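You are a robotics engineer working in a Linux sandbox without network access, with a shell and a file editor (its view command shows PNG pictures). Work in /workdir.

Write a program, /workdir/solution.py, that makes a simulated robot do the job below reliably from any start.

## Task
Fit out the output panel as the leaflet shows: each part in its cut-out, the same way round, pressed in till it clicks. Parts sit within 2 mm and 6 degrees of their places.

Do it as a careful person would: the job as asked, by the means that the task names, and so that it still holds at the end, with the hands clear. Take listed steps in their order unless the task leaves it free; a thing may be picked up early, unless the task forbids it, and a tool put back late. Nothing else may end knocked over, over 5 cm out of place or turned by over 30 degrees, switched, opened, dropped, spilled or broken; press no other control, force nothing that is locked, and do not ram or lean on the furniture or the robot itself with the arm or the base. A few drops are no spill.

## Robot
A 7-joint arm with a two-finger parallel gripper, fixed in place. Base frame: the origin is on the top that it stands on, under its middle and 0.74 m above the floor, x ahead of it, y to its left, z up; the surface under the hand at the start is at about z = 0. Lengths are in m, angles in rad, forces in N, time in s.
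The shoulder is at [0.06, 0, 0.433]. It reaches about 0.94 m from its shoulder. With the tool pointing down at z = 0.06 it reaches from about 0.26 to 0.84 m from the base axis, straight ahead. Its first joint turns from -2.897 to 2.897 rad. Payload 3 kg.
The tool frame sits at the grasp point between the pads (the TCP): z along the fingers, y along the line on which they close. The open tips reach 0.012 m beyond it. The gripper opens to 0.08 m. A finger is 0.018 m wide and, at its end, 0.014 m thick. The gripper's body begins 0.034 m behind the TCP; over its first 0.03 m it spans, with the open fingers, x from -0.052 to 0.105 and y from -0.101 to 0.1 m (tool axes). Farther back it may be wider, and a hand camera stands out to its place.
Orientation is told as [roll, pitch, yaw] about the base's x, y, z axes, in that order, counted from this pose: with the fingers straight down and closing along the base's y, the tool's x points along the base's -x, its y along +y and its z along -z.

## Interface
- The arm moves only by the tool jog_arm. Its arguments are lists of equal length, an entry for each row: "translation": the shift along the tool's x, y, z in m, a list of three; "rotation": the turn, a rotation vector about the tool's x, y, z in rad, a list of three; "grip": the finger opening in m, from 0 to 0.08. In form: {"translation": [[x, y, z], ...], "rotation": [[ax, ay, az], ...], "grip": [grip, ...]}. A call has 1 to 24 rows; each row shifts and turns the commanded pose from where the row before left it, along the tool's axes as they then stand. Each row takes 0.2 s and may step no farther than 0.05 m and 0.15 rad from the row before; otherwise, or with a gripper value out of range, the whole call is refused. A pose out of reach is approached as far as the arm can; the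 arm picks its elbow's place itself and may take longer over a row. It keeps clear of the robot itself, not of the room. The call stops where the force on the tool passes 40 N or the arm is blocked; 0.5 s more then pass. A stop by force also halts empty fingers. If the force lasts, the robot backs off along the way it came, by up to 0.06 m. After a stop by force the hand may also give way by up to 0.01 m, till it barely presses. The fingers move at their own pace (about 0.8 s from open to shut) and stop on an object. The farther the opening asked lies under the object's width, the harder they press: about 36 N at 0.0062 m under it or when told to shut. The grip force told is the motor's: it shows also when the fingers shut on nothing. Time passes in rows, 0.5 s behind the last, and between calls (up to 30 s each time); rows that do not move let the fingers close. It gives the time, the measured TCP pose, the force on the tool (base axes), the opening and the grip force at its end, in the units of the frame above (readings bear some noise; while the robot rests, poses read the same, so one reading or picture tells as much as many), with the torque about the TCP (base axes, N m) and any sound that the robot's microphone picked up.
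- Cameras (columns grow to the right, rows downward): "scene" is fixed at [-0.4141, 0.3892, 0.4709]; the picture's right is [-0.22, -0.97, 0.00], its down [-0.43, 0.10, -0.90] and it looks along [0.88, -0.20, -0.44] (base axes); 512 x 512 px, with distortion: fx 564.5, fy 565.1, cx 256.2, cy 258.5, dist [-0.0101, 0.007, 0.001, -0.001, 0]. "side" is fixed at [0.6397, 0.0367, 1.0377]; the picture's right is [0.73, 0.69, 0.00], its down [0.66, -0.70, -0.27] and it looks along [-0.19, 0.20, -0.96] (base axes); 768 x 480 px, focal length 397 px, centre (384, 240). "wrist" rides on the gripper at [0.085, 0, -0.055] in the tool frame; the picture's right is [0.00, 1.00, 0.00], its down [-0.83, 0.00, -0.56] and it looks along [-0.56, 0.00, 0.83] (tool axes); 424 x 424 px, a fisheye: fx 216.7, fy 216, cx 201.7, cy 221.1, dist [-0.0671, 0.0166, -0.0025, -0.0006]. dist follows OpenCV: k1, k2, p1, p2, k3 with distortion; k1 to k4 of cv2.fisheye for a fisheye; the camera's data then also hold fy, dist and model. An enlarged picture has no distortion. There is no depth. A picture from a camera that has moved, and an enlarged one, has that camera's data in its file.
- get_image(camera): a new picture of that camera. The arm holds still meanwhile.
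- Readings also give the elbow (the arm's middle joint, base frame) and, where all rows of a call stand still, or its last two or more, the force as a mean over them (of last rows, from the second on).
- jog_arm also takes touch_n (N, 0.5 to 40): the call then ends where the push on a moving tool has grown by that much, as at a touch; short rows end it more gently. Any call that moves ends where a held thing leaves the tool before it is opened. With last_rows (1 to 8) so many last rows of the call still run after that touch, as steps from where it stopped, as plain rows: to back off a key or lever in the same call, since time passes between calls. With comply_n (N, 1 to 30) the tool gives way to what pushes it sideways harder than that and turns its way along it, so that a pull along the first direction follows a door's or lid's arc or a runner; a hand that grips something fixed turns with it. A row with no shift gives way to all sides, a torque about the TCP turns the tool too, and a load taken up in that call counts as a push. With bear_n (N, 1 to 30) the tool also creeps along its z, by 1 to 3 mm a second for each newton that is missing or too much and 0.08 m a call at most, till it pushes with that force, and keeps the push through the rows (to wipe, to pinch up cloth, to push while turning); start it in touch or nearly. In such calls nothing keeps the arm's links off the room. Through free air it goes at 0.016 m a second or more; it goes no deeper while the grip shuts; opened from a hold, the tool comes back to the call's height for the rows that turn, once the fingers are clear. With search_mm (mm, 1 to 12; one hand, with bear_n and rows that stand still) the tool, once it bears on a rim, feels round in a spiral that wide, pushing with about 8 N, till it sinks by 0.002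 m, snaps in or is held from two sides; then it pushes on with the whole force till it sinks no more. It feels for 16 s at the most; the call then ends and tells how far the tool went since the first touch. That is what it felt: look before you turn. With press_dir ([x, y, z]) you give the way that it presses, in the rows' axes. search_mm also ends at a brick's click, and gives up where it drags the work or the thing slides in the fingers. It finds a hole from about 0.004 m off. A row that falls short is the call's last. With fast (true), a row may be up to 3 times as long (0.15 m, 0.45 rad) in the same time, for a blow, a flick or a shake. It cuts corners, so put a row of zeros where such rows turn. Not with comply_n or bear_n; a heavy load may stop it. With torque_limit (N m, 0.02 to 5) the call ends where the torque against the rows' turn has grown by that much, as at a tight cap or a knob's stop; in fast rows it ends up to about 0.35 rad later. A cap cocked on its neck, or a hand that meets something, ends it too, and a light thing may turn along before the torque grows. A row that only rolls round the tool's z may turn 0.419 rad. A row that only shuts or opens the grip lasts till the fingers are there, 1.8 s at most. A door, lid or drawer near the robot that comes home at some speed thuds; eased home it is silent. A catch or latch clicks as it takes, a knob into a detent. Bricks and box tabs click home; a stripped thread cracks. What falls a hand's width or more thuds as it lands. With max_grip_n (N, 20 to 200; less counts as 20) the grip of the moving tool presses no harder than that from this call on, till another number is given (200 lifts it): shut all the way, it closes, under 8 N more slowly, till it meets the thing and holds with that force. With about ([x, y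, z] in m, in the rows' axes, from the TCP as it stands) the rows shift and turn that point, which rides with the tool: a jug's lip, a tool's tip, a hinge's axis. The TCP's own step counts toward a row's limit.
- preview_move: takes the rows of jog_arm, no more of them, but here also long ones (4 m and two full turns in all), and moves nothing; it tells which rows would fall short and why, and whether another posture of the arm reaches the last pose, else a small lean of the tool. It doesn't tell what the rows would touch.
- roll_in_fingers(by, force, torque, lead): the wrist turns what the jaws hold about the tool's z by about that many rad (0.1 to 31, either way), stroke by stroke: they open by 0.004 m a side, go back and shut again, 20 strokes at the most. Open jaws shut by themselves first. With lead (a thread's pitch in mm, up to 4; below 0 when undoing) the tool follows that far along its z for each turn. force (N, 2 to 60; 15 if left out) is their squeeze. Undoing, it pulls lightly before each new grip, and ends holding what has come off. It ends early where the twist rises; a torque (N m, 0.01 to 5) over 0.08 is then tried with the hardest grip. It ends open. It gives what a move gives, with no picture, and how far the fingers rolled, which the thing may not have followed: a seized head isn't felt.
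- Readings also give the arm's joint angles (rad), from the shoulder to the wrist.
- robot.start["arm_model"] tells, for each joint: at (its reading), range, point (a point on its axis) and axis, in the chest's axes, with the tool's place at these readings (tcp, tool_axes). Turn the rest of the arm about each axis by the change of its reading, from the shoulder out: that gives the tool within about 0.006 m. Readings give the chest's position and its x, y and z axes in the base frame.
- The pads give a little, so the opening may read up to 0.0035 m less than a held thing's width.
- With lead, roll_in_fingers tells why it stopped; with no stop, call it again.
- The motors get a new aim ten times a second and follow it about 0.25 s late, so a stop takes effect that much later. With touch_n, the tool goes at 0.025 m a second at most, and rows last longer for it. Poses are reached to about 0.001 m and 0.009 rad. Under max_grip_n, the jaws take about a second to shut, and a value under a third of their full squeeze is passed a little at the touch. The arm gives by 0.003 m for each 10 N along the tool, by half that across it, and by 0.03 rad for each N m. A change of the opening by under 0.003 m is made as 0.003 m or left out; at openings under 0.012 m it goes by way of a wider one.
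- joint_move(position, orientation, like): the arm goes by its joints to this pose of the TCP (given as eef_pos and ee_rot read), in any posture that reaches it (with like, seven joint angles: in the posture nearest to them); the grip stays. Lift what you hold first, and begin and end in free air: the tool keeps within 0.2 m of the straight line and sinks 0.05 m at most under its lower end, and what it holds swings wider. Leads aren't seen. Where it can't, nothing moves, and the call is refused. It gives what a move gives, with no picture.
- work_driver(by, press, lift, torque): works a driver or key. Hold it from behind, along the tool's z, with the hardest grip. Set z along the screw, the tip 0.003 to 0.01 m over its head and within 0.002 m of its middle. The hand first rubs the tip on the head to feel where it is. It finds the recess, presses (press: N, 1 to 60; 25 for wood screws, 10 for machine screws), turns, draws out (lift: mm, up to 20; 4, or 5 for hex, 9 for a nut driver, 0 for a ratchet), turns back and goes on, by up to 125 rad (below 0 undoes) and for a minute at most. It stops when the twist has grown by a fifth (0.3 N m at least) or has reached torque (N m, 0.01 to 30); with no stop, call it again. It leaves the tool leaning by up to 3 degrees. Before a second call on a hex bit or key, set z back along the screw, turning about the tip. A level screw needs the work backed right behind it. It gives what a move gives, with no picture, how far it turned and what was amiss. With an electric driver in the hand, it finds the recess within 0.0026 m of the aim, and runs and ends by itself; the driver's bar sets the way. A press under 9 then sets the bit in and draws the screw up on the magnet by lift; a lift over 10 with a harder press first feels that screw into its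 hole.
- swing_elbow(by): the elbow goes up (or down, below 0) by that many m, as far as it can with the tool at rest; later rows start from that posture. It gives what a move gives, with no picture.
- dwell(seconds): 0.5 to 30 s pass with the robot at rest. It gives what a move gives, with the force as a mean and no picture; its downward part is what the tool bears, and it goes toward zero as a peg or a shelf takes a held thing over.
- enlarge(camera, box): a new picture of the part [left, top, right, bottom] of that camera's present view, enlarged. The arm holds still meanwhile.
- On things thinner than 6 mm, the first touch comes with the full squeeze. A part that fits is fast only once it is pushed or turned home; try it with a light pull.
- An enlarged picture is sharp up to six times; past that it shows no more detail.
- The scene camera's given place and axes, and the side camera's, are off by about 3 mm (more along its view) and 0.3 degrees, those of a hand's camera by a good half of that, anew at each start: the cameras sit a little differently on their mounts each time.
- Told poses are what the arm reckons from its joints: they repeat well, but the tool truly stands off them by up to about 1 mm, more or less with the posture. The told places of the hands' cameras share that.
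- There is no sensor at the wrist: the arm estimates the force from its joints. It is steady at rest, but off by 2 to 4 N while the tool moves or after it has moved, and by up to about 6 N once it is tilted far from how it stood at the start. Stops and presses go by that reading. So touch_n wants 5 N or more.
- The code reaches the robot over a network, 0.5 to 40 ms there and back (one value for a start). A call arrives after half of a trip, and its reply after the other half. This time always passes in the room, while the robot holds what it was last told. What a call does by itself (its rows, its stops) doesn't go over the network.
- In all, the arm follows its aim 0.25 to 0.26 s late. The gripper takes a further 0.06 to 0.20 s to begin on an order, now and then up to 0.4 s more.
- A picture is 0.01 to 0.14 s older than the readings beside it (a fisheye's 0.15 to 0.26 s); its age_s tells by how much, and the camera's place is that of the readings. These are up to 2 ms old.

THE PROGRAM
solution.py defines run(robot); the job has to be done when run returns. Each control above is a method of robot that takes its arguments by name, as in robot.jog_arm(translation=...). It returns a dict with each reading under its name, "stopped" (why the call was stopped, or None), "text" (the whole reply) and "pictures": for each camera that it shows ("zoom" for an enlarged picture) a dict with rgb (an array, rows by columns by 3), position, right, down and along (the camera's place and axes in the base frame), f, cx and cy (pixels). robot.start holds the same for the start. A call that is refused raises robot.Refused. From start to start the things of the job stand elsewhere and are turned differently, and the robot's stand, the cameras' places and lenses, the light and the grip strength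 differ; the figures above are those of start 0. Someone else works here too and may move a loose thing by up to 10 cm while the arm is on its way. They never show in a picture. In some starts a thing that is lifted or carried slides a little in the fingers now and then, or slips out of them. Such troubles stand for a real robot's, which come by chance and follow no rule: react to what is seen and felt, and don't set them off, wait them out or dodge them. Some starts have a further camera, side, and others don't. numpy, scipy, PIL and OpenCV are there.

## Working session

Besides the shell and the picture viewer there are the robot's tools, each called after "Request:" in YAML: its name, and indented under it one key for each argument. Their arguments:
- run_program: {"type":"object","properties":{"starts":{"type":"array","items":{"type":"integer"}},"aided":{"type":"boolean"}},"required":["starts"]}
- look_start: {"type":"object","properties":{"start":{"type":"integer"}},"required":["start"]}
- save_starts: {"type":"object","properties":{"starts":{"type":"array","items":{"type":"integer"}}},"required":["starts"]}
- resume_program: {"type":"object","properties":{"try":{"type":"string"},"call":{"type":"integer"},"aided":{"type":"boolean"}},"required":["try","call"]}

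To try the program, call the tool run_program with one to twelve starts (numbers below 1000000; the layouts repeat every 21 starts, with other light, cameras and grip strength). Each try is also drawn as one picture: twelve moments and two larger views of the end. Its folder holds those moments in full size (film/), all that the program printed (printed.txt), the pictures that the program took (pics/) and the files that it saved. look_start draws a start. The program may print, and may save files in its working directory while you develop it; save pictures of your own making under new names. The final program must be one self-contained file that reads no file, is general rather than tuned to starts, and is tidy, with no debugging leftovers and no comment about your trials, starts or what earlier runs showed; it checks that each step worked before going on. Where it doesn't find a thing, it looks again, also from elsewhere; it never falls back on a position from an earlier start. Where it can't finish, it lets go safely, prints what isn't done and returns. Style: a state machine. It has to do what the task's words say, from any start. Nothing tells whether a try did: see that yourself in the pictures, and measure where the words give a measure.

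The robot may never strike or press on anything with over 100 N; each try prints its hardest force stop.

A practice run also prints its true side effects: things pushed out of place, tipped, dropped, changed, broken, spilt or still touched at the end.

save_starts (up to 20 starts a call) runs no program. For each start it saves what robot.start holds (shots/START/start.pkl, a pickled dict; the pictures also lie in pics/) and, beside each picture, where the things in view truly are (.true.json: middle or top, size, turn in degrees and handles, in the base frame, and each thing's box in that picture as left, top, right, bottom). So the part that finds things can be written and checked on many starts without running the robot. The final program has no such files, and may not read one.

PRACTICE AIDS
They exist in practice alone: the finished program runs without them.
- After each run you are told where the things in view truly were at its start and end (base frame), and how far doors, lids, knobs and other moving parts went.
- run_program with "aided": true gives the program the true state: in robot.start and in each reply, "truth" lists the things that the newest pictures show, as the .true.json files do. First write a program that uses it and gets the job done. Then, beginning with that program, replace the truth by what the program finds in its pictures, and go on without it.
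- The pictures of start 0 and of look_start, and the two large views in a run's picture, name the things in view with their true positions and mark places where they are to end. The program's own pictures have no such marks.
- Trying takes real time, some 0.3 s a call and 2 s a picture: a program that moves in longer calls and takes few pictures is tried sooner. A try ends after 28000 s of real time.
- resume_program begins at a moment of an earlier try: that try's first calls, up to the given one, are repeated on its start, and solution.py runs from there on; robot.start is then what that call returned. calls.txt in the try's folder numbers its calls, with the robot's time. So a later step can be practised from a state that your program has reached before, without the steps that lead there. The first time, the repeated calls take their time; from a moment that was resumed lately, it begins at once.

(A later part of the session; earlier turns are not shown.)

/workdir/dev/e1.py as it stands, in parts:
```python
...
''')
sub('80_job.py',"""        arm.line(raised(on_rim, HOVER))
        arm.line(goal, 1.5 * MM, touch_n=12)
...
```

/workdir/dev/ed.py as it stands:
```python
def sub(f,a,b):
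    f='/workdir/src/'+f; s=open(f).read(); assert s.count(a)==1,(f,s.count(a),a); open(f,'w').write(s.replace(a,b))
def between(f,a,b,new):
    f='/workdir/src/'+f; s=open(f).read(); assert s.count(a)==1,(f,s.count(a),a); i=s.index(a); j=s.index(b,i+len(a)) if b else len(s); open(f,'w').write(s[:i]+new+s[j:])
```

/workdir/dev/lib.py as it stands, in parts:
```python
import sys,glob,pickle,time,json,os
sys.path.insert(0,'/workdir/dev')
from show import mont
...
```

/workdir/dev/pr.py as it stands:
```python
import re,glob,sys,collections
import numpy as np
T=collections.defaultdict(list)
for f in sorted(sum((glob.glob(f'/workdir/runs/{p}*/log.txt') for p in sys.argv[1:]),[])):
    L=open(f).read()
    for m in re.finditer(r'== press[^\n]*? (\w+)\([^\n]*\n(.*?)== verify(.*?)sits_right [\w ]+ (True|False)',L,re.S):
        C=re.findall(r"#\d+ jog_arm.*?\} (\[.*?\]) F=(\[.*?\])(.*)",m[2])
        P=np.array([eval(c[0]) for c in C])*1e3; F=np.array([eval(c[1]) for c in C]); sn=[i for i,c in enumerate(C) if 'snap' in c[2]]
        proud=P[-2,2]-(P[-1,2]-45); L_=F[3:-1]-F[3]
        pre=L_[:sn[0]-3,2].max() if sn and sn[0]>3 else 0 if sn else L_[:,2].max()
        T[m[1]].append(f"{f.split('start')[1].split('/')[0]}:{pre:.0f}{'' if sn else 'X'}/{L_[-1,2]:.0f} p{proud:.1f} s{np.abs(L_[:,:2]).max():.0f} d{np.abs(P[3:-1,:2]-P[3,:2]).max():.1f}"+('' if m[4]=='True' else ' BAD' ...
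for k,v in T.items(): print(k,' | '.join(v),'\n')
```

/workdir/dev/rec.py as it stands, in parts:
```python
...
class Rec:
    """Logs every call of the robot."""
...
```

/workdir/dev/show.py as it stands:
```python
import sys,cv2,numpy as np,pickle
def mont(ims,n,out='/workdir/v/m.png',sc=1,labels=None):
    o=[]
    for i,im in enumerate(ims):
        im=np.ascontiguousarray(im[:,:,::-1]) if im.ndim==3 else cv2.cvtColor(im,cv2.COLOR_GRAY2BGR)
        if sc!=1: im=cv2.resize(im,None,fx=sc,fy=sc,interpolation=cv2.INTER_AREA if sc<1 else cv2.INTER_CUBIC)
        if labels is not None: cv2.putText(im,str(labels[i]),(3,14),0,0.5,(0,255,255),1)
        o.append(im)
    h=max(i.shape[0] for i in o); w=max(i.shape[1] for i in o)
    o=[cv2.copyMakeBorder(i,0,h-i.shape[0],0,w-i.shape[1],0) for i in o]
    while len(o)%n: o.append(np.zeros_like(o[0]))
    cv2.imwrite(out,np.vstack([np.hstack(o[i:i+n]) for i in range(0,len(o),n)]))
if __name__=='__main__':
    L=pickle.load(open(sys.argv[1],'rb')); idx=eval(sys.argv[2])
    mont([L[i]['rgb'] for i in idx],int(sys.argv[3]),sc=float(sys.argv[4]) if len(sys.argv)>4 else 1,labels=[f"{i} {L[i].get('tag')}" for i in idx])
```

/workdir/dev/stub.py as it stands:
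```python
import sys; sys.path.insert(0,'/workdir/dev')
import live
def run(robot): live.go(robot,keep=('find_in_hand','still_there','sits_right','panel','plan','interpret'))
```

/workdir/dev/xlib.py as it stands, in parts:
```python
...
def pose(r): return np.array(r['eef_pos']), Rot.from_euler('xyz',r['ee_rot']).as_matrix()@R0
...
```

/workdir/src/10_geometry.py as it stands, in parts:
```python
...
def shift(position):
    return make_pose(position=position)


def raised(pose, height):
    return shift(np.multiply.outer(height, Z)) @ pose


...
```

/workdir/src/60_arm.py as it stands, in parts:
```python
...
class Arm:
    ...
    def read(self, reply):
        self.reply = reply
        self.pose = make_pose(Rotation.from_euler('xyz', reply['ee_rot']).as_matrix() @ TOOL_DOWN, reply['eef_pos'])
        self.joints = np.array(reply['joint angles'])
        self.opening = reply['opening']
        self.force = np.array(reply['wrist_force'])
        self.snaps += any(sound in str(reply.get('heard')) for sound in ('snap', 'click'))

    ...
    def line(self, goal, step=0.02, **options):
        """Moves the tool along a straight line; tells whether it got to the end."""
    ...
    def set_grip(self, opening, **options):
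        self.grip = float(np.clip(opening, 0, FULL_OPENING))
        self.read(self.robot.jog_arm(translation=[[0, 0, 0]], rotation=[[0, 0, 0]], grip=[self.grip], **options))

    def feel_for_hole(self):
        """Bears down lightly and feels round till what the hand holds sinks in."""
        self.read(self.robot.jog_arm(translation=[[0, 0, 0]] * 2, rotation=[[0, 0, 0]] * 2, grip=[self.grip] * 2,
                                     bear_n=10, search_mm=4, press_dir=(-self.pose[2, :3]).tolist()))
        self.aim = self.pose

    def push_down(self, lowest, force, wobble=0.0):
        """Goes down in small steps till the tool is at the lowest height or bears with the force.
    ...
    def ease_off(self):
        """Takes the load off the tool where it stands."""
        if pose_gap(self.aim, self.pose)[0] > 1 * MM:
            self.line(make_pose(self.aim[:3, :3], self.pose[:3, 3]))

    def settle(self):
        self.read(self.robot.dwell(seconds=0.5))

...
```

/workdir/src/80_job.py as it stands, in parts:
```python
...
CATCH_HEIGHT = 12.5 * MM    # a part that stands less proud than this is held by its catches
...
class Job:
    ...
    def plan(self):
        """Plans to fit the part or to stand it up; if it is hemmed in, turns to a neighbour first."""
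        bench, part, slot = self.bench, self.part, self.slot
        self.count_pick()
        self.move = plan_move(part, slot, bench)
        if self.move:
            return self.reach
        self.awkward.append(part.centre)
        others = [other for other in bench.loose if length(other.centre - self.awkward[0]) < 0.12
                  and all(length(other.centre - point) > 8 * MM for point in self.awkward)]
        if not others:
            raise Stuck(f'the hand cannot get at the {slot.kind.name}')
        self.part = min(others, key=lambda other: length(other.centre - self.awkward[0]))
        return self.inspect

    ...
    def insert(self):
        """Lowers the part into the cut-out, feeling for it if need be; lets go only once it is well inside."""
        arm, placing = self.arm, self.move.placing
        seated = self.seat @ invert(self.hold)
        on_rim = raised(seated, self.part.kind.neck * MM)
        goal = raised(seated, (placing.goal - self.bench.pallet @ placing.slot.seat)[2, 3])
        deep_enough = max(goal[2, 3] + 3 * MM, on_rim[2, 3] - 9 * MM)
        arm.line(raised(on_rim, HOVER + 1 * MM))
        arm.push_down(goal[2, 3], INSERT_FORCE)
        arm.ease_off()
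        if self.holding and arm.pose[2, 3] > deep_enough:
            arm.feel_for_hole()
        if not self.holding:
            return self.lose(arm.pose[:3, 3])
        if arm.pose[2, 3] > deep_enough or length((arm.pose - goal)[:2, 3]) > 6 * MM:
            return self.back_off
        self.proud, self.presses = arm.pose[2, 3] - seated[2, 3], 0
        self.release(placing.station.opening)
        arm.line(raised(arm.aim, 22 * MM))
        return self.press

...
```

```bash
cd /workdir/dev && python - <<'EOF'
from ed import *
sub('80_job.py',"""        if self.move:
            return self.reach
""","""        if self.move:
            return self.reach
        if bench.tried:
            bench.tried = []
            return self.plan
""")
EOF
cd .. && cat > solution.py <<'EOF'
import sys; sys.path.insert(0,'/workdir/dev')
from lib import *
from rec import Rec
def run(robot):
    a=Arm.__new__(Arm); a.robot=Rec(robot); a.snaps=0; a.load=None; a.read(robot.dwell(seconds=0.5)); a.aim=a.pose; a.grip=0
    top=a.pose.copy(); top[:3,3]=[0.40302,0.31024,0.0793]
    def say(t): print(t,(a.pose[:3,3]/MM).round(1),(a.aim[:3,3]/MM).round(1),a.reply['stopped'],a.force,a.opening)
    for off in ([0,0,0],[3,0,0],[-1.5,2.5,0],[1.2,1.2,0]):
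        a.line(shift(np.array(off)*MM)@top); say(f'over {off}')
        a.push_down(0.0648,10); say(' pushed'); a.ease_off(); say(' eased')
        if a.pose[2,3]>0.0678: a.feel_for_hole(); say(' felt'); print(a.reply['text'][-260:].replace('\n',' ')); a.settle(); say(' rest')
        if off[0]!=1.2: a.line(raised(a.aim,0.0793-a.aim[2,3])); say(' up')
    a.set_grip(0.033); say('open'); a.line(raised(a.aim,0.022)); a.settle(); robot.enlarge(camera='wrist',box=[130,170,280,320])
EOF
```

```text
(no output)
```

Request:
resume_program:
  try: "023_start101"
  call: 444

```text
start 101: the program ran to its end; ended at 614 s after 63 calls; force stops 0; side effects: none; picture: runs/027_start101/film.png
truly, at the start (base frame, m): mains outlet middle [0.055, 0.335, 0.028], turned 0.0 degrees; mains outlet middle [0.073, 0.408, 0.028], turned -157.0 degrees; volt meter middle [0.675, 0.337, 0.014], turned -116.0 degrees; charging module middle [0.59, 0.435, 0.015], turned -169.0 degrees; rocker switch middle [0.646, 0.158, 0.019], turned -62.0 degrees; reset breaker middle [0.569, 0.159, 0.016], turned -6.0 degrees; pilot lamp middle [0.665, 0.276, 0.008], turned -133.0 degrees; output panel middle [0.305, 0.29, 0.042], turned 0.0 degrees; output panel pallet middle [0.305, 0.29, 0.023], turned 0.0 degrees
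truly, at the end (base frame, m): mains outlet middle [0.215, 0.288, 0.038], turned 0.0 degrees; mains outlet middle [0.273, 0.288, 0.038], turned 0.0 degrees; volt meter middle [0.341, 0.312, 0.039], turned 0.0 degrees; charging module middle [0.341, 0.264, 0.037], turned 0.0 degrees; rocker switch middle [0.403, 0.309, 0.049], turned 0.0 degrees; reset breaker middle [0.569, 0.159, 0.016], turned -6.0 degrees; pilot lamp middle [0.665, 0.276, 0.008], turned -133.0 degrees; output panel middle [0.305, 0.29, 0.042], turned 0.0 degrees; output panel pallet middle [0.305, 0.29, 0.023], turned 0.0 degrees; panel leaflet middle [0.262, 0.568, 0.133], turned -3.0 degrees
over [0, 0, 0] [402.3 309.9  79.5] [403.  310.2  79.3] None [-1.6 -0.4  1. ] 0.0251
 pushed [403.1 310.2  63.6] [402.6 310.6  62.5] None [-1.9 -0.3  5.5] 0.0251
 eased [403.1 310.2  63.6] [403.1 310.2  63.6] None [-1.1  0.8  2.8] 0.0251
 up [402.6 309.6  78.4] [403.1 310.2  79.3] None [-2.4 -0.5 -1.8] 0.0251
over [3, 0, 0] [405.9 309.6  79.2] [406.  310.2  79.3] None [-2.1  0.5 -2.8] 0.0251
 pushed [406.4 310.   68.8] [405.1 309.7  64.3] None [-0.7 -2.3 10.2] 0.0251
 eased [406.  309.6  68.9] [406.4 310.   68.8] None [-0.9 -0.2  1.5] 0.0251
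 felt [404.1 310.   68.9] [404.1 310.   68.9] stopped in row 2: it sank and bears again, or is held from two sides; the commanded pose is now the measured one [-0.8 -0.4  0.7] 0.0251
e the first touch: [-0.0019, 0.0005, 0.0] chest position: [0.0001, -0.0002, 0.4329] chest axes: [[1.0, 0.0, 0.0], [0.0, 1.0, 0.0], [0.0, 0.0, 1.0]] stopped in row 2: it sank and bears again, or is held from two sides; the commanded pose is now the measured one
 rest [404.1 310.1  68.9] [404.1 310.   68.9] None [-0.3 -0.1 -0.4] 0.0251
 up [403.2 309.8  78.6] [404.1 310.   79.3] None [-1.3 -0.2 -4.2] 0.0251
over [-1.5, 2.5, 0] [402.5 311.3  79.2] [401.5 312.7  79.3] None [ 1.7 -6.4 -2.2] 0.0251
 pushed [402.7 310.4  64.1] [400.1 314.3  63.4] None [  4.2 -11.3   2.3] 0.0251
 eased [402.8 310.3  64. ] [402.7 310.4  64.1] None [ 0.  -3.7  0.2] 0.0251
 up [402.3 310.3  78.6] [402.7 310.4  79.3] None [-2.1 -0.4 -2. ] 0.0251
over [1.2, 1.2, 0] [403.8 311.2  79.2] [404.2 311.4  79.3] None [-1.7 -2.  -3. ] 0.0251
 pushed [405.1 310.6  68.6] [403.9 311.4  64.3] None [-3.  -6.2 10.1] 0.0251
 eased [405.2 310.5  68.8] [405.1 310.6  68.6] None [-2.2 -0.7  0.2] 0.0251
 felt [403.3 309.4  60.8] [403.3 309.4  60.8] stopped in row 2: it sank and bears again, or is held from two sides; the commanded pose is now the measured one [-1.   1.2 -1.1] 0.0251
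 first touch: [-0.0019, -0.0011, -0.0083] chest position: [0.0001, -0.0002, 0.4329] chest axes: [[1.0, 0.0, 0.0], [0.0, 1.0, 0.0], [0.0, 0.0, 1.0]] stopped in row 2: it sank and bears again, or is held from two sides; the commanded pose is now the measured one
 rest [403.3 309.4  60.8] [403.3 309.4  60.8] None [-1.1  0.6 -0.9] 0.0251
open [403.3 309.5  60.8] [403.3 309.4  60.8] None [-1.6  1.  -0.1] 0.0331
```

```bash
cd /workdir/dev && python - <<'EOF'
from ed import *
sub('80_job.py',"deep_enough = max(goal[2, 3] + 3 * MM, on_rim[2, 3] - 9 * MM)","deep_enough = max(goal[2, 3] + 1.5 * MM, seated[2, 3] + CATCH_HEIGHT)")
EOF
cd .. && cp dev/stub.py solution.py && python -c "import solution" && python dev/pr.py 023 | grep -o "[0-9]*:[^|]*\(X\|BAD\|STOP\)[^|]*" | head -20
```

```text
Traceback (most recent call last):
  File "/workdir/dev/pr.py", line 10, in <module>
    pre=L_[:sn[0]-3,2].max() if sn and sn[0]>3 else 0 if sn else L_[:,2].max()
                                                                 ~~~~~~~~~~~^^
ValueError: zero-size array to reduction operation maximum which has no identity
```

Request:
run_program:
  starts: [107,108,109,110,111,112,113,114,115,117,121,122]

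```text
start 107: the program ran to its end; ended at 1045 s after 861 calls; force stops 0; side effects: none; picture: runs/028_start107/film.png
truly, at the start (base frame, m): mains outlet middle [0.271, 0.097, 0.028], turned 138.0 degrees; mains outlet middle [0.247, -0.042, 0.028], turned -45.0 degrees; volt meter middle [0.654, -0.308, 0.027], turned -45.0 degrees; charging module middle [0.597, -0.53, 0.015], turned -20.0 degrees; rocker switch middle [0.766, -0.393, 0.014], turned -63.0 degrees; reset breaker middle [0.499, -0.348, 0.024], turned 131.0 degrees; pilot lamp middle [0.682, -0.473, 0.008], turned -85.0 degrees; output panel middle [0.456, -0.187, 0.042], turned -45.0 degrees; output panel pallet middle [0.456, -0.187, 0.023], turned -45.0 degrees; panel leaflet middle [0.634, 0.016, 0.133], turned -49.0 degrees
truly, at the end (base frame, m): mains outlet middle [0.432, -0.166, 0.038], turned -45.0 degrees; mains outlet middle [0.391, -0.125, 0.038], turned -45.0 degrees; volt meter middle [0.497, -0.197, 0.039], turned -44.0 degrees; charging module middle [0.463, -0.231, 0.037], turned 135.0 degrees; rocker switch middle [0.54, -0.242, 0.041], turned -45.0 degrees; reset breaker middle [0.494, -0.263, 0.04], turned -173.0 degrees; pilot lamp middle [0.514, -0.283, 0.041], turned 60.0 degrees; output panel middle [0.456, -0.187, 0.042], turned -45.0 degrees; output panel pallet middle [0.456, -0.187, 0.023], turned -45.0 degrees; panel leaflet middle [0.634, 0.016, 0.133], turned -49.0 degrees
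Fitted: mains outlet
Fitted: mains outlet
Fitted: volt meter
Fitted: charging module
Fitted: rocker switch
Fitted: pilot lamp
Fitted: reset breaker
All parts are fitted.
outF0 outF0 metF2 modT179 LOSE@inspect modT180 modT84 modF0 swiT170 LOSE@carry_over swiT171 swiT85 swiF0 lamT86 lamT86 lamF1 breT85 slid(-2,-1,27|0.7) breT84 breF1 real=810

start 108: the program ran to its end; ended at 980 s after 859 calls; force stops 0; side effects: none; picture: runs/028_start108/film.png
truly, at the start (base frame, m): mains outlet middle [0.2, 0.373, 0.023], turned -56.0 degrees; mains outlet middle [0.121, 0.277, 0.028], turned 179.0 degrees; volt meter middle [0.74, 0.11, 0.023], turned 98.0 degrees; charging module middle [0.818, 0.205, 0.015], turned 89.0 degrees; rocker switch middle [0.628, 0.128, 0.026], turned 66.0 degrees; reset breaker middle [0.681, 0.052, 0.01], turned -62.0 degrees; pilot lamp middle [0.804, 0.142, 0.015], turned -78.0 degrees
truly, at the end (base frame, m): mains outlet middle [0.365, 0.238, 0.038], turned 0.0 degrees; mains outlet middle [0.423, 0.238, 0.038], turned 0.0 degrees; volt meter middle [0.491, 0.262, 0.039], turned 0.0 degrees; charging module middle [0.491, 0.214, 0.037], turned -179.0 degrees; rocker switch middle [0.553, 0.26, 0.041], turned -1.0 degrees; reset breaker middle [0.535, 0.213, 0.04], turned -151.0 degrees; pilot lamp middle [0.564, 0.213, 0.041], turned -121.0 degrees; output panel middle [0.455, 0.24, 0.042], turned 0.0 degrees; output panel pallet middle [0.455, 0.24, 0.023], turned 0.0 degrees; panel leaflet middle [0.538, 0.495, 0.133], turned 4.0 degrees
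Fitted: mains outlet
Fitted: mains outlet
Fitted: volt meter
Fitted: charging module
Fitted: rocker switch
Fitted: pilot lamp
Fitted: reset breaker
All parts are fitted.
outF0 LOSE@carry_over outT24 outF0 outT163 outT82 outF0 metT33 metF0 modT180 modT84 modF0 swiT85 swiF0 lamT49 lamF1 breT83 breF1 real=782

start 109: the program ran to its end; ended at 787 s after 701 calls; force stops 0; side effects: none; picture: runs/028_start109/film.png
truly, at the start (base frame, m): mains outlet middle [0.296, -0.054, 0.028], turned -67.0 degrees; mains outlet middle [0.283, 0.064, 0.028], turned -45.0 degrees; volt meter middle [0.815, -0.278, 0.014], turned -115.0 degrees; charging module middle [0.736, -0.162, 0.024], turned -82.0 degrees; rocker switch middle [0.735, -0.247, 0.031], turned -45.0 degrees; reset breaker middle [0.582, -0.224, 0.024], turned -134.0 degrees; pilot lamp middle [0.585, -0.364, 0.008], turned -126.0 degrees; output panel middle [0.491, -0.081, 0.042], turned -45.0 degrees; output panel pallet middle [0.491, -0.081, 0.023], turned -45.0 degrees
truly, at the end (base frame, m): mains outlet middle [0.426, -0.019, 0.038], turned -45.0 degrees; mains outlet middle [0.467, -0.06, 0.038], turned -45.0 degrees; volt meter middle [0.532, -0.091, 0.039], turned -45.0 degrees; charging module middle [0.499, -0.125, 0.037], turned 135.0 degrees; rocker switch middle [0.575, -0.136, 0.041], turned -45.0 degrees; reset breaker middle [0.529, -0.157, 0.04], turned 140.0 degrees; pilot lamp middle [0.549, -0.177, 0.041], turned -57.0 degrees; output panel middle [0.491, -0.081, 0.042], turned -45.0 degrees; output panel pallet middle [0.491, -0.081, 0.023], turned -45.0 degrees; panel leaflet middle [0.734, 0.06, 0.133], turned -44.0 degrees
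Fitted: mains outlet
Fitted: mains outlet
Fitted: volt meter
Fitted: charging module
Fitted: rocker switch
Fitted: pilot lamp
Fitted: reset breaker
All parts are fitted.
outF0 outF0 metT83 metT83 metF0 modT84 modF0 swiF1 lamT86 lamT85 lamF1 breT83 breF0 real=639

start 110: the program ran to its end; ended at 958 s after 829 calls; force stops 0; side effects: none; picture: runs/028_start110/film.png
truly, at the start (base frame, m): mains outlet middle [0.196, 0.249, 0.021], turned -40.0 degrees; mains outlet middle [0.077, 0.308, 0.028], turned 156.0 degrees; volt meter middle [0.324, 0.561, 0.027], turned -41.0 degrees; charging module middle [0.298, 0.736, 0.024], turned 142.0 degrees; rocker switch middle [0.353, 0.7, 0.031], turned 45.0 degrees; reset breaker middle [0.419, 0.692, 0.024], turned -147.0 degrees; pilot lamp middle [0.383, 0.503, 0.022], turned 17.0 degrees; output panel middle [0.187, 0.456, 0.042], turned 45.0 degrees; output panel pallet middle [0.187, 0.456, 0.023], turned 45.0 degrees; panel leaflet middle [0.007, 0.651, 0.133], turned 49.0 degrees
truly, at the end (base frame, m): mains outlet middle [0.166, 0.432, 0.038], turned 45.0 degrees; mains outlet middle [0.125, 0.391, 0.038], turned 45.0 degrees; volt meter middle [0.197, 0.497, 0.039], turned 45.0 degrees; charging module middle [0.231, 0.463, 0.037], turned -136.0 degrees; rocker switch middle [0.242, 0.539, 0.041], turned 45.0 degrees; reset breaker middle [0.263, 0.493, 0.04], turned -78.0 degrees; pilot lamp middle [0.283, 0.514, 0.041], turned -61.0 degrees; output panel middle [0.187, 0.456, 0.042], turned 45.0 degrees; output panel pallet middle [0.187, 0.456, 0.023], turned 45.0 degrees; panel leaflet middle [0.007, 0.651, 0.133], turned 49.0 degrees
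Fitted: mains outlet
Fitted: mains outlet
Fitted: volt meter
Fitted: charging module
Fitted: rocker switch
Fitted: pilot lamp
Fitted: reset breaker
All parts are fitted.
outF0 outT82 LOSE@carry_over outT82 outF0 metF1 modT83 modT83 LOSE@carry_over modT180 modT84 modF0 swiF0 lamT86 lamF1 breT85 breT84 breF2 real=769

start 111: the program ran to its end; ended at 813 s after 700 calls; force stops 0; side effects: none; picture: runs/028_start111/film.png
truly, at the start (base frame, m): mains outlet middle [0.139, 0.294, 0.028], turned -43.0 degrees; mains outlet middle [0.277, 0.151, 0.028], turned -59.0 degrees; volt meter middle [0.572, 0.078, 0.027], turned 129.0 degrees; charging module middle [0.82, 0.192, 0.017], turned -81.0 degrees; rocker switch middle [0.692, 0.304, 0.026], turned 0.0 degrees; reset breaker middle [0.858, 0.102, 0.01], turned 20.0 degrees; pilot lamp middle [0.79, 0.294, 0.022], turned 177.0 degrees; output panel middle [0.455, 0.19, 0.042], turned 0.0 degrees; output panel pallet middle [0.455, 0.19, 0.023], turned 0.0 degrees
truly, at the end (base frame, m): mains outlet middle [0.423, 0.188, 0.038], turned 0.0 degrees; mains outlet middle [0.365, 0.188, 0.038], turned 0.0 degrees; volt meter middle [0.491, 0.212, 0.039], turned 0.0 degrees; charging module middle [0.491, 0.164, 0.037], turned 0.0 degrees; rocker switch middle [0.553, 0.21, 0.041], turned 0.0 degrees; reset breaker middle [0.535, 0.163, 0.04], turned -164.0 degrees; pilot lamp middle [0.564, 0.163, 0.041], turned -91.0 degrees; output panel middle [0.455, 0.19, 0.042], turned 0.0 degrees; output panel pallet middle [0.455, 0.19, 0.023], turned 0.0 degrees; panel leaflet middle [0.483, 0.473, 0.133], turned -1.0 degrees
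Fitted: mains outlet
Fitted: mains outlet
Fitted: volt meter
Fitted: charging module
Fitted: rocker switch
Fitted: pilot lamp
Fitted: reset breaker
All parts are fitted.
outF0 outF0 metF1 modT84 modF0 swiT84 slid(-1,0,8|0.8) swiF1 lamT86 lamT85 lamF1 breT84 breT85 breF1 real=661

start 112: the program ran to its end; ended at 942 s after 820 calls; force stops 1, the hardest at 40 N; side effects: none; picture: runs/028_start112/film.png
truly, at the start (base frame, m): mains outlet middle [0.27, 0.158, 0.024], turned -153.0 degrees; mains outlet middle [0.286, 0.234, 0.028], turned 80.0 degrees; volt meter middle [0.655, 0.18, 0.027], turned 159.0 degrees; charging module middle [0.807, 0.231, 0.015], turned -91.0 degrees; rocker switch middle [0.785, 0.404, 0.026], turned -55.0 degrees; reset breaker middle [0.567, 0.206, 0.024], turned 80.0 degrees; pilot lamp middle [0.808, 0.163, 0.008], turned -88.0 degrees; output panel middle [0.455, 0.29, 0.042], turned 0.0 degrees; output panel pallet middle [0.455, 0.29, 0.023], turned 0.0 degrees; panel leaflet middle [0.513, 0.544, 0.133], turned -5.0 degrees
truly, at the end (base frame, m): mains outlet middle [0.423, 0.288, 0.038], turned 0.0 degrees; mains outlet middle [0.365, 0.288, 0.038], turned 0.0 degrees; volt meter middle [0.491, 0.312, 0.039], turned 0.0 degrees; charging module middle [0.491, 0.264, 0.037], turned 179.0 degrees; rocker switch middle [0.553, 0.31, 0.041], turned -1.0 degrees; reset breaker middle [0.535, 0.263, 0.04], turned -166.0 degrees; pilot lamp middle [0.564, 0.263, 0.041], turned 95.0 degrees; output panel middle [0.455, 0.29, 0.042], turned 0.0 degrees; output panel pallet middle [0.455, 0.29, 0.023], turned 0.0 degrees; panel leaflet middle [0.513, 0.544, 0.133], turned -5.0 degrees
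Fitted: mains outlet
Fitted: mains outlet
Fitted: volt meter
Fitted: charging module
Fitted: rocker switch
Fitted: pilot lamp
Fitted: reset breaker
All parts are fitted.
outF0 outT26 outF0 metF1 modT49 LOSE@inspect modT83 modF1 swiT85 swiT85 swiF0 lamT84 slid(-0,-0,11|0.7) slid(-3,2,5|1.0) lamF1 breT84 WITHDRAW breT84 WITHDRAW breT84 breT84 breF2 real=757

start 113: the program ran to its end; ended at 965 s after 806 calls; force stops 0; side effects: none; picture: runs/028_start113/film.png
truly, at the start (base frame, m): mains outlet middle [0.326, 0.121, 0.028], turned -158.0 degrees; mains outlet middle [0.348, -0.006, 0.021], turned 169.0 degrees; volt meter middle [0.75, 0.272, 0.022], turned -46.0 degrees; charging module middle [0.676, 0.098, 0.024], turned 85.0 degrees; rocker switch middle [0.863, 0.158, 0.017], turned 31.0 degrees; reset breaker middle [0.665, -0.046, 0.01], turned 102.0 degrees; pilot lamp middle [0.793, -0.03, 0.008], turned 52.0 degrees
truly, at the end (base frame, m): mains outlet middle [0.415, 0.138, 0.038], turned 0.0 degrees; mains outlet middle [0.473, 0.138, 0.038], turned 0.0 degrees; volt meter middle [0.541, 0.162, 0.039], turned 0.0 degrees; charging module middle [0.541, 0.114, 0.037], turned 179.0 degrees; rocker switch middle [0.603, 0.16, 0.041], turned -1.0 degrees; reset breaker middle [0.585, 0.113, 0.04], turned -2.0 degrees; pilot lamp middle [0.614, 0.112, 0.041], turned 158.0 degrees; output panel middle [0.505, 0.14, 0.042], turned 0.0 degrees; output panel pallet middle [0.505, 0.14, 0.023], turned 0.0 degrees; panel leaflet middle [0.474, 0.393, 0.133], turned 1.0 degrees
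Fitted: mains outlet
Fitted: mains outlet
Fitted: volt meter
Fitted: charging module
Fitted: rocker switch
Fitted: pilot lamp
Fitted: reset breaker
All parts are fitted.
outF0 outT82 outF0 metT26 slid(0,-0,8|0.7) metF1 LOSE@carry_over metT82 metF1 modT83 modF0 swiT132 swiT85 slid(1,4,4|0.8) swiF1 lamT85 lamF1 breT82 breF1 real=777

start 114: the program ran to its end; ended at 795 s after 703 calls; force stops 0; side effects: none; picture: runs/028_start114/film.png
truly, at the start (base frame, m): mains outlet middle [0.225, 0.304, 0.028], turned -25.0 degrees; mains outlet middle [0.294, 0.073, 0.028], turned 37.0 degrees; volt meter middle [0.778, 0.307, 0.027], turned 54.0 degrees; charging module middle [0.768, 0.072, 0.024], turned 137.0 degrees; rocker switch middle [0.608, 0.104, 0.026], turned 11.0 degrees; reset breaker middle [0.739, 0.243, 0.025], turned 81.0 degrees; pilot lamp middle [0.647, 0.05, 0.008], turned -134.0 degrees; output panel middle [0.505, 0.19, 0.042], turned 0.0 degrees; output panel pallet middle [0.505, 0.19, 0.023], turned 0.0 degrees; panel leaflet middle [0.486, 0.449, 0.133], turned 2.0 degrees
truly, at the end (base frame, m): mains outlet middle [0.415, 0.188, 0.038], turned 0.0 degrees; mains outlet middle [0.473, 0.188, 0.038], turned 0.0 degrees; volt meter middle [0.541, 0.211, 0.039], turned 0.0 degrees; charging module middle [0.541, 0.163, 0.037], turned -180.0 degrees; rocker switch middle [0.603, 0.209, 0.041], turned 0.0 degrees; reset breaker middle [0.585, 0.162, 0.04], turned -115.0 degrees; pilot lamp middle [0.614, 0.162, 0.041], turned -62.0 degrees; output panel middle [0.505, 0.189, 0.042], turned 0.0 degrees; output panel pallet middle [0.505, 0.19, 0.023], turned 0.0 degrees; panel leaflet middle [0.486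, 0.449, 0.133], turned 2.0 degrees
Fitted: mains outlet
Fitted: mains outlet
Fitted: volt meter
Fitted: charging module
Fitted: rocker switch
Fitted: pilot lamp
Fitted: reset breaker
All parts are fitted.
outF0 outF0 metF1 modT84 modF0 swiT86 swiT85 swiF0 lamT86 slid(-2,0,15|1.0) lamF0 breT82 slid(-0,0,9|0.9) breT84 breF1 real=647

start 115: the program ran to its end; ended at 853 s after 734 calls; force stops 0; side effects: none; picture: runs/028_start115/film.png
truly, at the start (base frame, m): mains outlet middle [0.19, 0.403, 0.028], turned -152.0 degrees; mains outlet middle [0.234, 0.179, 0.028], turned -100.0 degrees; volt meter middle [0.71, 0.421, 0.022], turned 89.0 degrees; charging module middle [0.665, 0.174, 0.024], turned 147.0 degrees; rocker switch middle [0.818, 0.265, 0.015], turned -1.0 degrees; reset breaker middle [0.807, 0.16, 0.01], turned -53.0 degrees; pilot lamp middle [0.63, 0.257, 0.022], turned 166.0 degrees; output panel middle [0.455, 0.29, 0.042], turned 0.0 degrees; panel leaflet middle [0.435, 0.561, 0.133], turned 2.0 degrees; output panel pallet middle [0.455, 0.29, 0.023], turned 0.0 degrees
truly, at the end (base frame, m): mains outlet middle [0.365, 0.288, 0.038], turned 0.0 degrees; mains outlet middle [0.423, 0.288, 0.038], turned 0.0 degrees; volt meter middle [0.491, 0.311, 0.039], turned 0.0 degrees; charging module middle [0.491, 0.263, 0.037], turned 180.0 degrees; rocker switch middle [0.553, 0.309, 0.041], turned 0.0 degrees; reset breaker middle [0.535, 0.262, 0.04], turned 167.0 degrees; pilot lamp middle [0.564, 0.262, 0.041], turned -121.0 degrees; output panel middle [0.455, 0.289, 0.042], turned 0.0 degrees; output panel pallet middle [0.455, 0.29, 0.023], turned 0.0 degrees; panel leaflet middle [0.435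, 0.561, 0.133], turned 2.0 degrees
Fitted: mains outlet
Fitted: mains outlet
Fitted: volt meter
Fitted: charging module
Fitted: rocker switch
Fitted: pilot lamp
Fitted: reset breaker
All parts are fitted.
outF0 outF0 metT31 metF1 modT83 modF0 swiT85 swiT85 swiF1 lamT86 lamT86 lamF1 breT85 slid(0,-0,15|0.9) breF0 real=696

start 117: the program ran to its end; ended at 881 s after 752 calls; force stops 0; side effects: none; picture: runs/028_start117/film.png
truly, at the start (base frame, m): mains outlet middle [0.019, 0.326, 0.028], turned 3.0 degrees; mains outlet middle [0.171, 0.157, 0.024], turned -38.0 degrees; volt meter middle [0.694, 0.362, 0.027], turned -96.0 degrees; charging module middle [0.705, 0.272, 0.019], turned 157.0 degrees; rocker switch middle [0.621, 0.147, 0.014], turned -111.0 degrees; reset breaker middle [0.512, 0.263, 0.024], turned -178.0 degrees; pilot lamp middle [0.63, 0.42, 0.015], turned -19.0 degrees; output panel middle [0.355, 0.29, 0.042], turned 0.0 degrees; output panel pallet middle [0.355, 0.29, 0.023], turned 0.0 degrees; panel leaflet middle [0.337, 0.562, 0.133], turned 4.0 degrees
truly, at the end (base frame, m): mains outlet middle [0.265, 0.288, 0.038], turned 0.0 degrees; mains outlet middle [0.323, 0.288, 0.038], turned 0.0 degrees; volt meter middle [0.391, 0.311, 0.039], turned 0.0 degrees; charging module middle [0.392, 0.263, 0.037], turned 179.0 degrees; rocker switch middle [0.453, 0.309, 0.041], turned 0.0 degrees; reset breaker middle [0.435, 0.262, 0.04], turned -103.0 degrees; pilot lamp middle [0.464, 0.262, 0.041], turned -132.0 degrees; output panel middle [0.355, 0.289, 0.042], turned 0.0 degrees; output panel pallet middle [0.355, 0.29, 0.023], turned 0.0 degrees; panel leaflet middle [0.337, 0.562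, 0.133], turned 4.0 degrees
Fitted: mains outlet
Fitted: mains outlet
Fitted: volt meter
Fitted: charging module
Fitted: rocker switch
Fitted: pilot lamp
Fitted: reset breaker
All parts are fitted.
outF0 outT25 outF0 metF1 modT94 modT83 modF0 swiT171 swiT85 swiF1 lamT50 slid(-4,1,8|0.9) lamF0 breT84 breT84 breF2 real=708

start 121: the program ran to its end; ended at 755 s after 666 calls; force stops 0; side effects: none; picture: runs/028_start121/film.png
truly, at the start (base frame, m): mains outlet middle [0.299, 0.199, 0.028], turned -106.0 degrees; mains outlet middle [0.247, -0.006, 0.028], turned 60.0 degrees; volt meter middle [0.619, -0.202, 0.027], turned -45.0 degrees; charging module middle [0.551, -0.417, 0.015], turned -58.0 degrees; rocker switch middle [0.687, -0.337, 0.017], turned -69.0 degrees; reset breaker middle [0.681, -0.192, 0.024], turned -145.0 degrees; pilot lamp middle [0.484, -0.251, 0.022], turned -171.0 degrees; output panel middle [0.421, -0.081, 0.042], turned -45.0 degrees; output panel pallet middle [0.421, -0.081, 0.023], turned -45.0 degrees; panel leaflet middle [0.628, 0.072, 0.133], turned -49.0 degrees
truly, at the end (base frame, m): mains outlet middle [0.396, -0.06, 0.038], turned -45.0 degrees; mains outlet middle [0.355, -0.019, 0.038], turned -45.0 degrees; volt meter middle [0.461, -0.091, 0.039], turned -45.0 degrees; charging module middle [0.428, -0.125, 0.037], turned -45.0 degrees; rocker switch middle [0.504, -0.136, 0.041], turned -45.0 degrees; reset breaker middle [0.458, -0.157, 0.04], turned 126.0 degrees; pilot lamp middle [0.478, -0.177, 0.041], turned 133.0 degrees; output panel middle [0.42, -0.081, 0.042], turned -45.0 degrees; output panel pallet middle [0.421, -0.081, 0.023], turned -45.0 degrees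; panel leaflet middle [0.628, 0.072, 0.133], turned -49.0 degrees
Fitted: mains outlet
Fitted: mains outlet
Fitted: volt meter
Fitted: charging module
Fitted: rocker switch
Fitted: pilot lamp
Fitted: reset breaker
All parts are fitted.
outT0 outF0 outF0 metF0 modT180 modT84 modF0 swiF0 lamT85 slid(-3,2,4|0.8) lamF0 breT85 slid(1,-0,16|0.9) breF0 real=619

start 122: the program ran to its end; ended at 835 s after 719 calls; force stops 0; side effects: none; picture: runs/028_start122/film.png
truly, at the start (base frame, m): mains outlet middle [0.055, 0.335, 0.028], turned 0.0 degrees; mains outlet middle [0.073, 0.408, 0.028], turned -157.0 degrees; volt meter middle [0.675, 0.338, 0.014], turned -116.0 degrees; charging module middle [0.59, 0.435, 0.015], turned -169.0 degrees; rocker switch middle [0.645, 0.159, 0.019], turned -62.0 degrees; reset breaker middle [0.569, 0.159, 0.016], turned -6.0 degrees; pilot lamp middle [0.665, 0.277, 0.008], turned -133.0 degrees; output panel middle [0.305, 0.29, 0.042], turned 0.0 degrees; output panel pallet middle [0.305, 0.29, 0.023], turned 0.0 degrees; panel leaflet middle [0.262, 0.568, 0.133], turned -3.0 degrees
truly, at the end (base frame, m): mains outlet middle [0.273, 0.288, 0.038], turned 0.0 degrees; mains outlet middle [0.215, 0.288, 0.038], turned 0.0 degrees; volt meter middle [0.341, 0.312, 0.039], turned 0.0 degrees; charging module middle [0.341, 0.264, 0.037], turned 0.0 degrees; rocker switch middle [0.403, 0.31, 0.041], turned 0.0 degrees; reset breaker middle [0.385, 0.263, 0.04], turned -171.0 degrees; pilot lamp middle [0.414, 0.263, 0.041], turned 161.0 degrees; output panel middle [0.305, 0.29, 0.042], turned 0.0 degrees; output panel pallet middle [0.305, 0.29, 0.023], turned 0.0 degrees; panel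 leaflet middle [0.262, 0.568, 0.133], turned -3.0 degrees
Fitted: mains outlet
Fitted: mains outlet
Fitted: volt meter
Fitted: charging module
Fitted: rocker switch
Fitted: pilot lamp
Fitted: reset breaker
All parts are fitted.
outF0 outF4 metT82 metF1 modT180 modT84 modF0 swiT39 swiF0 lamT86 slid(-0,0,9|1.0) lamF1 breT128 breT83 breF1 real=661
```

```bash
cd /workdir; ls; ls src dev runs | head -150; wc -l src/*.py; cat dev/build.py
```

```text
dev
mont.py
old
pics
runs
shots
solution.py
src
start0
v
dev:
__pycache__
bad1.pkl
bad2.pkl
build.py
built_021.py
c1.py
c2.py
c3.py
c4.py
cal.pkl
e1.py
e2.py
ed.py
f1.py
fitfix.py
fitparts.py
fw.py
h1.py
h2.py
h3.py
k9.py
lg.py
lib.py
live.py
o1.txt
o2.txt
ortho.py
p1.py
p2.py
p3.py
p4.py
p5.py
p6.py
p7.py
p8.py
poses.pkl
pr.py
r1.py
r2.py
r3.py
r4.py
r5.py
r6.py
rec.py
s1.py
show.py
stub.py
su.py
t1.py
t2.py
t3.py
t4.py
t5.py
t6.py
t7.py
t8.py
t9.py
v1.py
v2.py
x2.py
xlib.py

runs:
003_start4
004_start4
005_start10
005_start16
005_start4
006_start4
007_start0
008_start0
009_start12
010_start1
010_start2
010_start21
010_start3
010_start4
010_start5
010_start6
010_start7
010_start8
010_start9
011_start10
011_start11
011_start13
011_start14
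011_start15
011_start16
011_start17
011_start18
011_start19
011_start20
011_start5
012_start5
013_start4
014_start42
014_start44
014_start45
014_start47
014_start48
014_start49
014_start50
014_start52
014_start53
014_start54
015_start43
015_start51
015_start55
015_start56
015_start57
015_start58
015_start59
015_start60
015_start61
015_start62
018_start63
018_start65
018_start66
018_start68
018_start70
018_start71
018_start72
018_start73
018_start74
018_start75
018_start76
018_start81
019_start63
020_start63
021_start82
022_start83
022_start84
022_start85
022_start86
022_start87
022_start88
022_start89
022_start90
022_start91
022_start92
022_start93
022_start94
023_start100
023_start101
023_start102
023_start103
023_start104
023_start105
023_start106
    18 src/00_head.py
    87 src/10_geometry.py
   214 src/15_shapes.py
   117 src/20_things.py
   116 src/30_kinematics.py
   235 src/40_vision.py
    99 src/50_bench.py
   359 src/55_recognition.py
   231 src/60_arm.py
   279 src/70_planning.py
   440 src/80_job.py
  2195 total
import glob
open('/workdir/solution.py','w').write('\n\n'.join(open(f).read().rstrip()+'\n' for f in sorted(glob.glob('/workdir/src/*.py'))))
```

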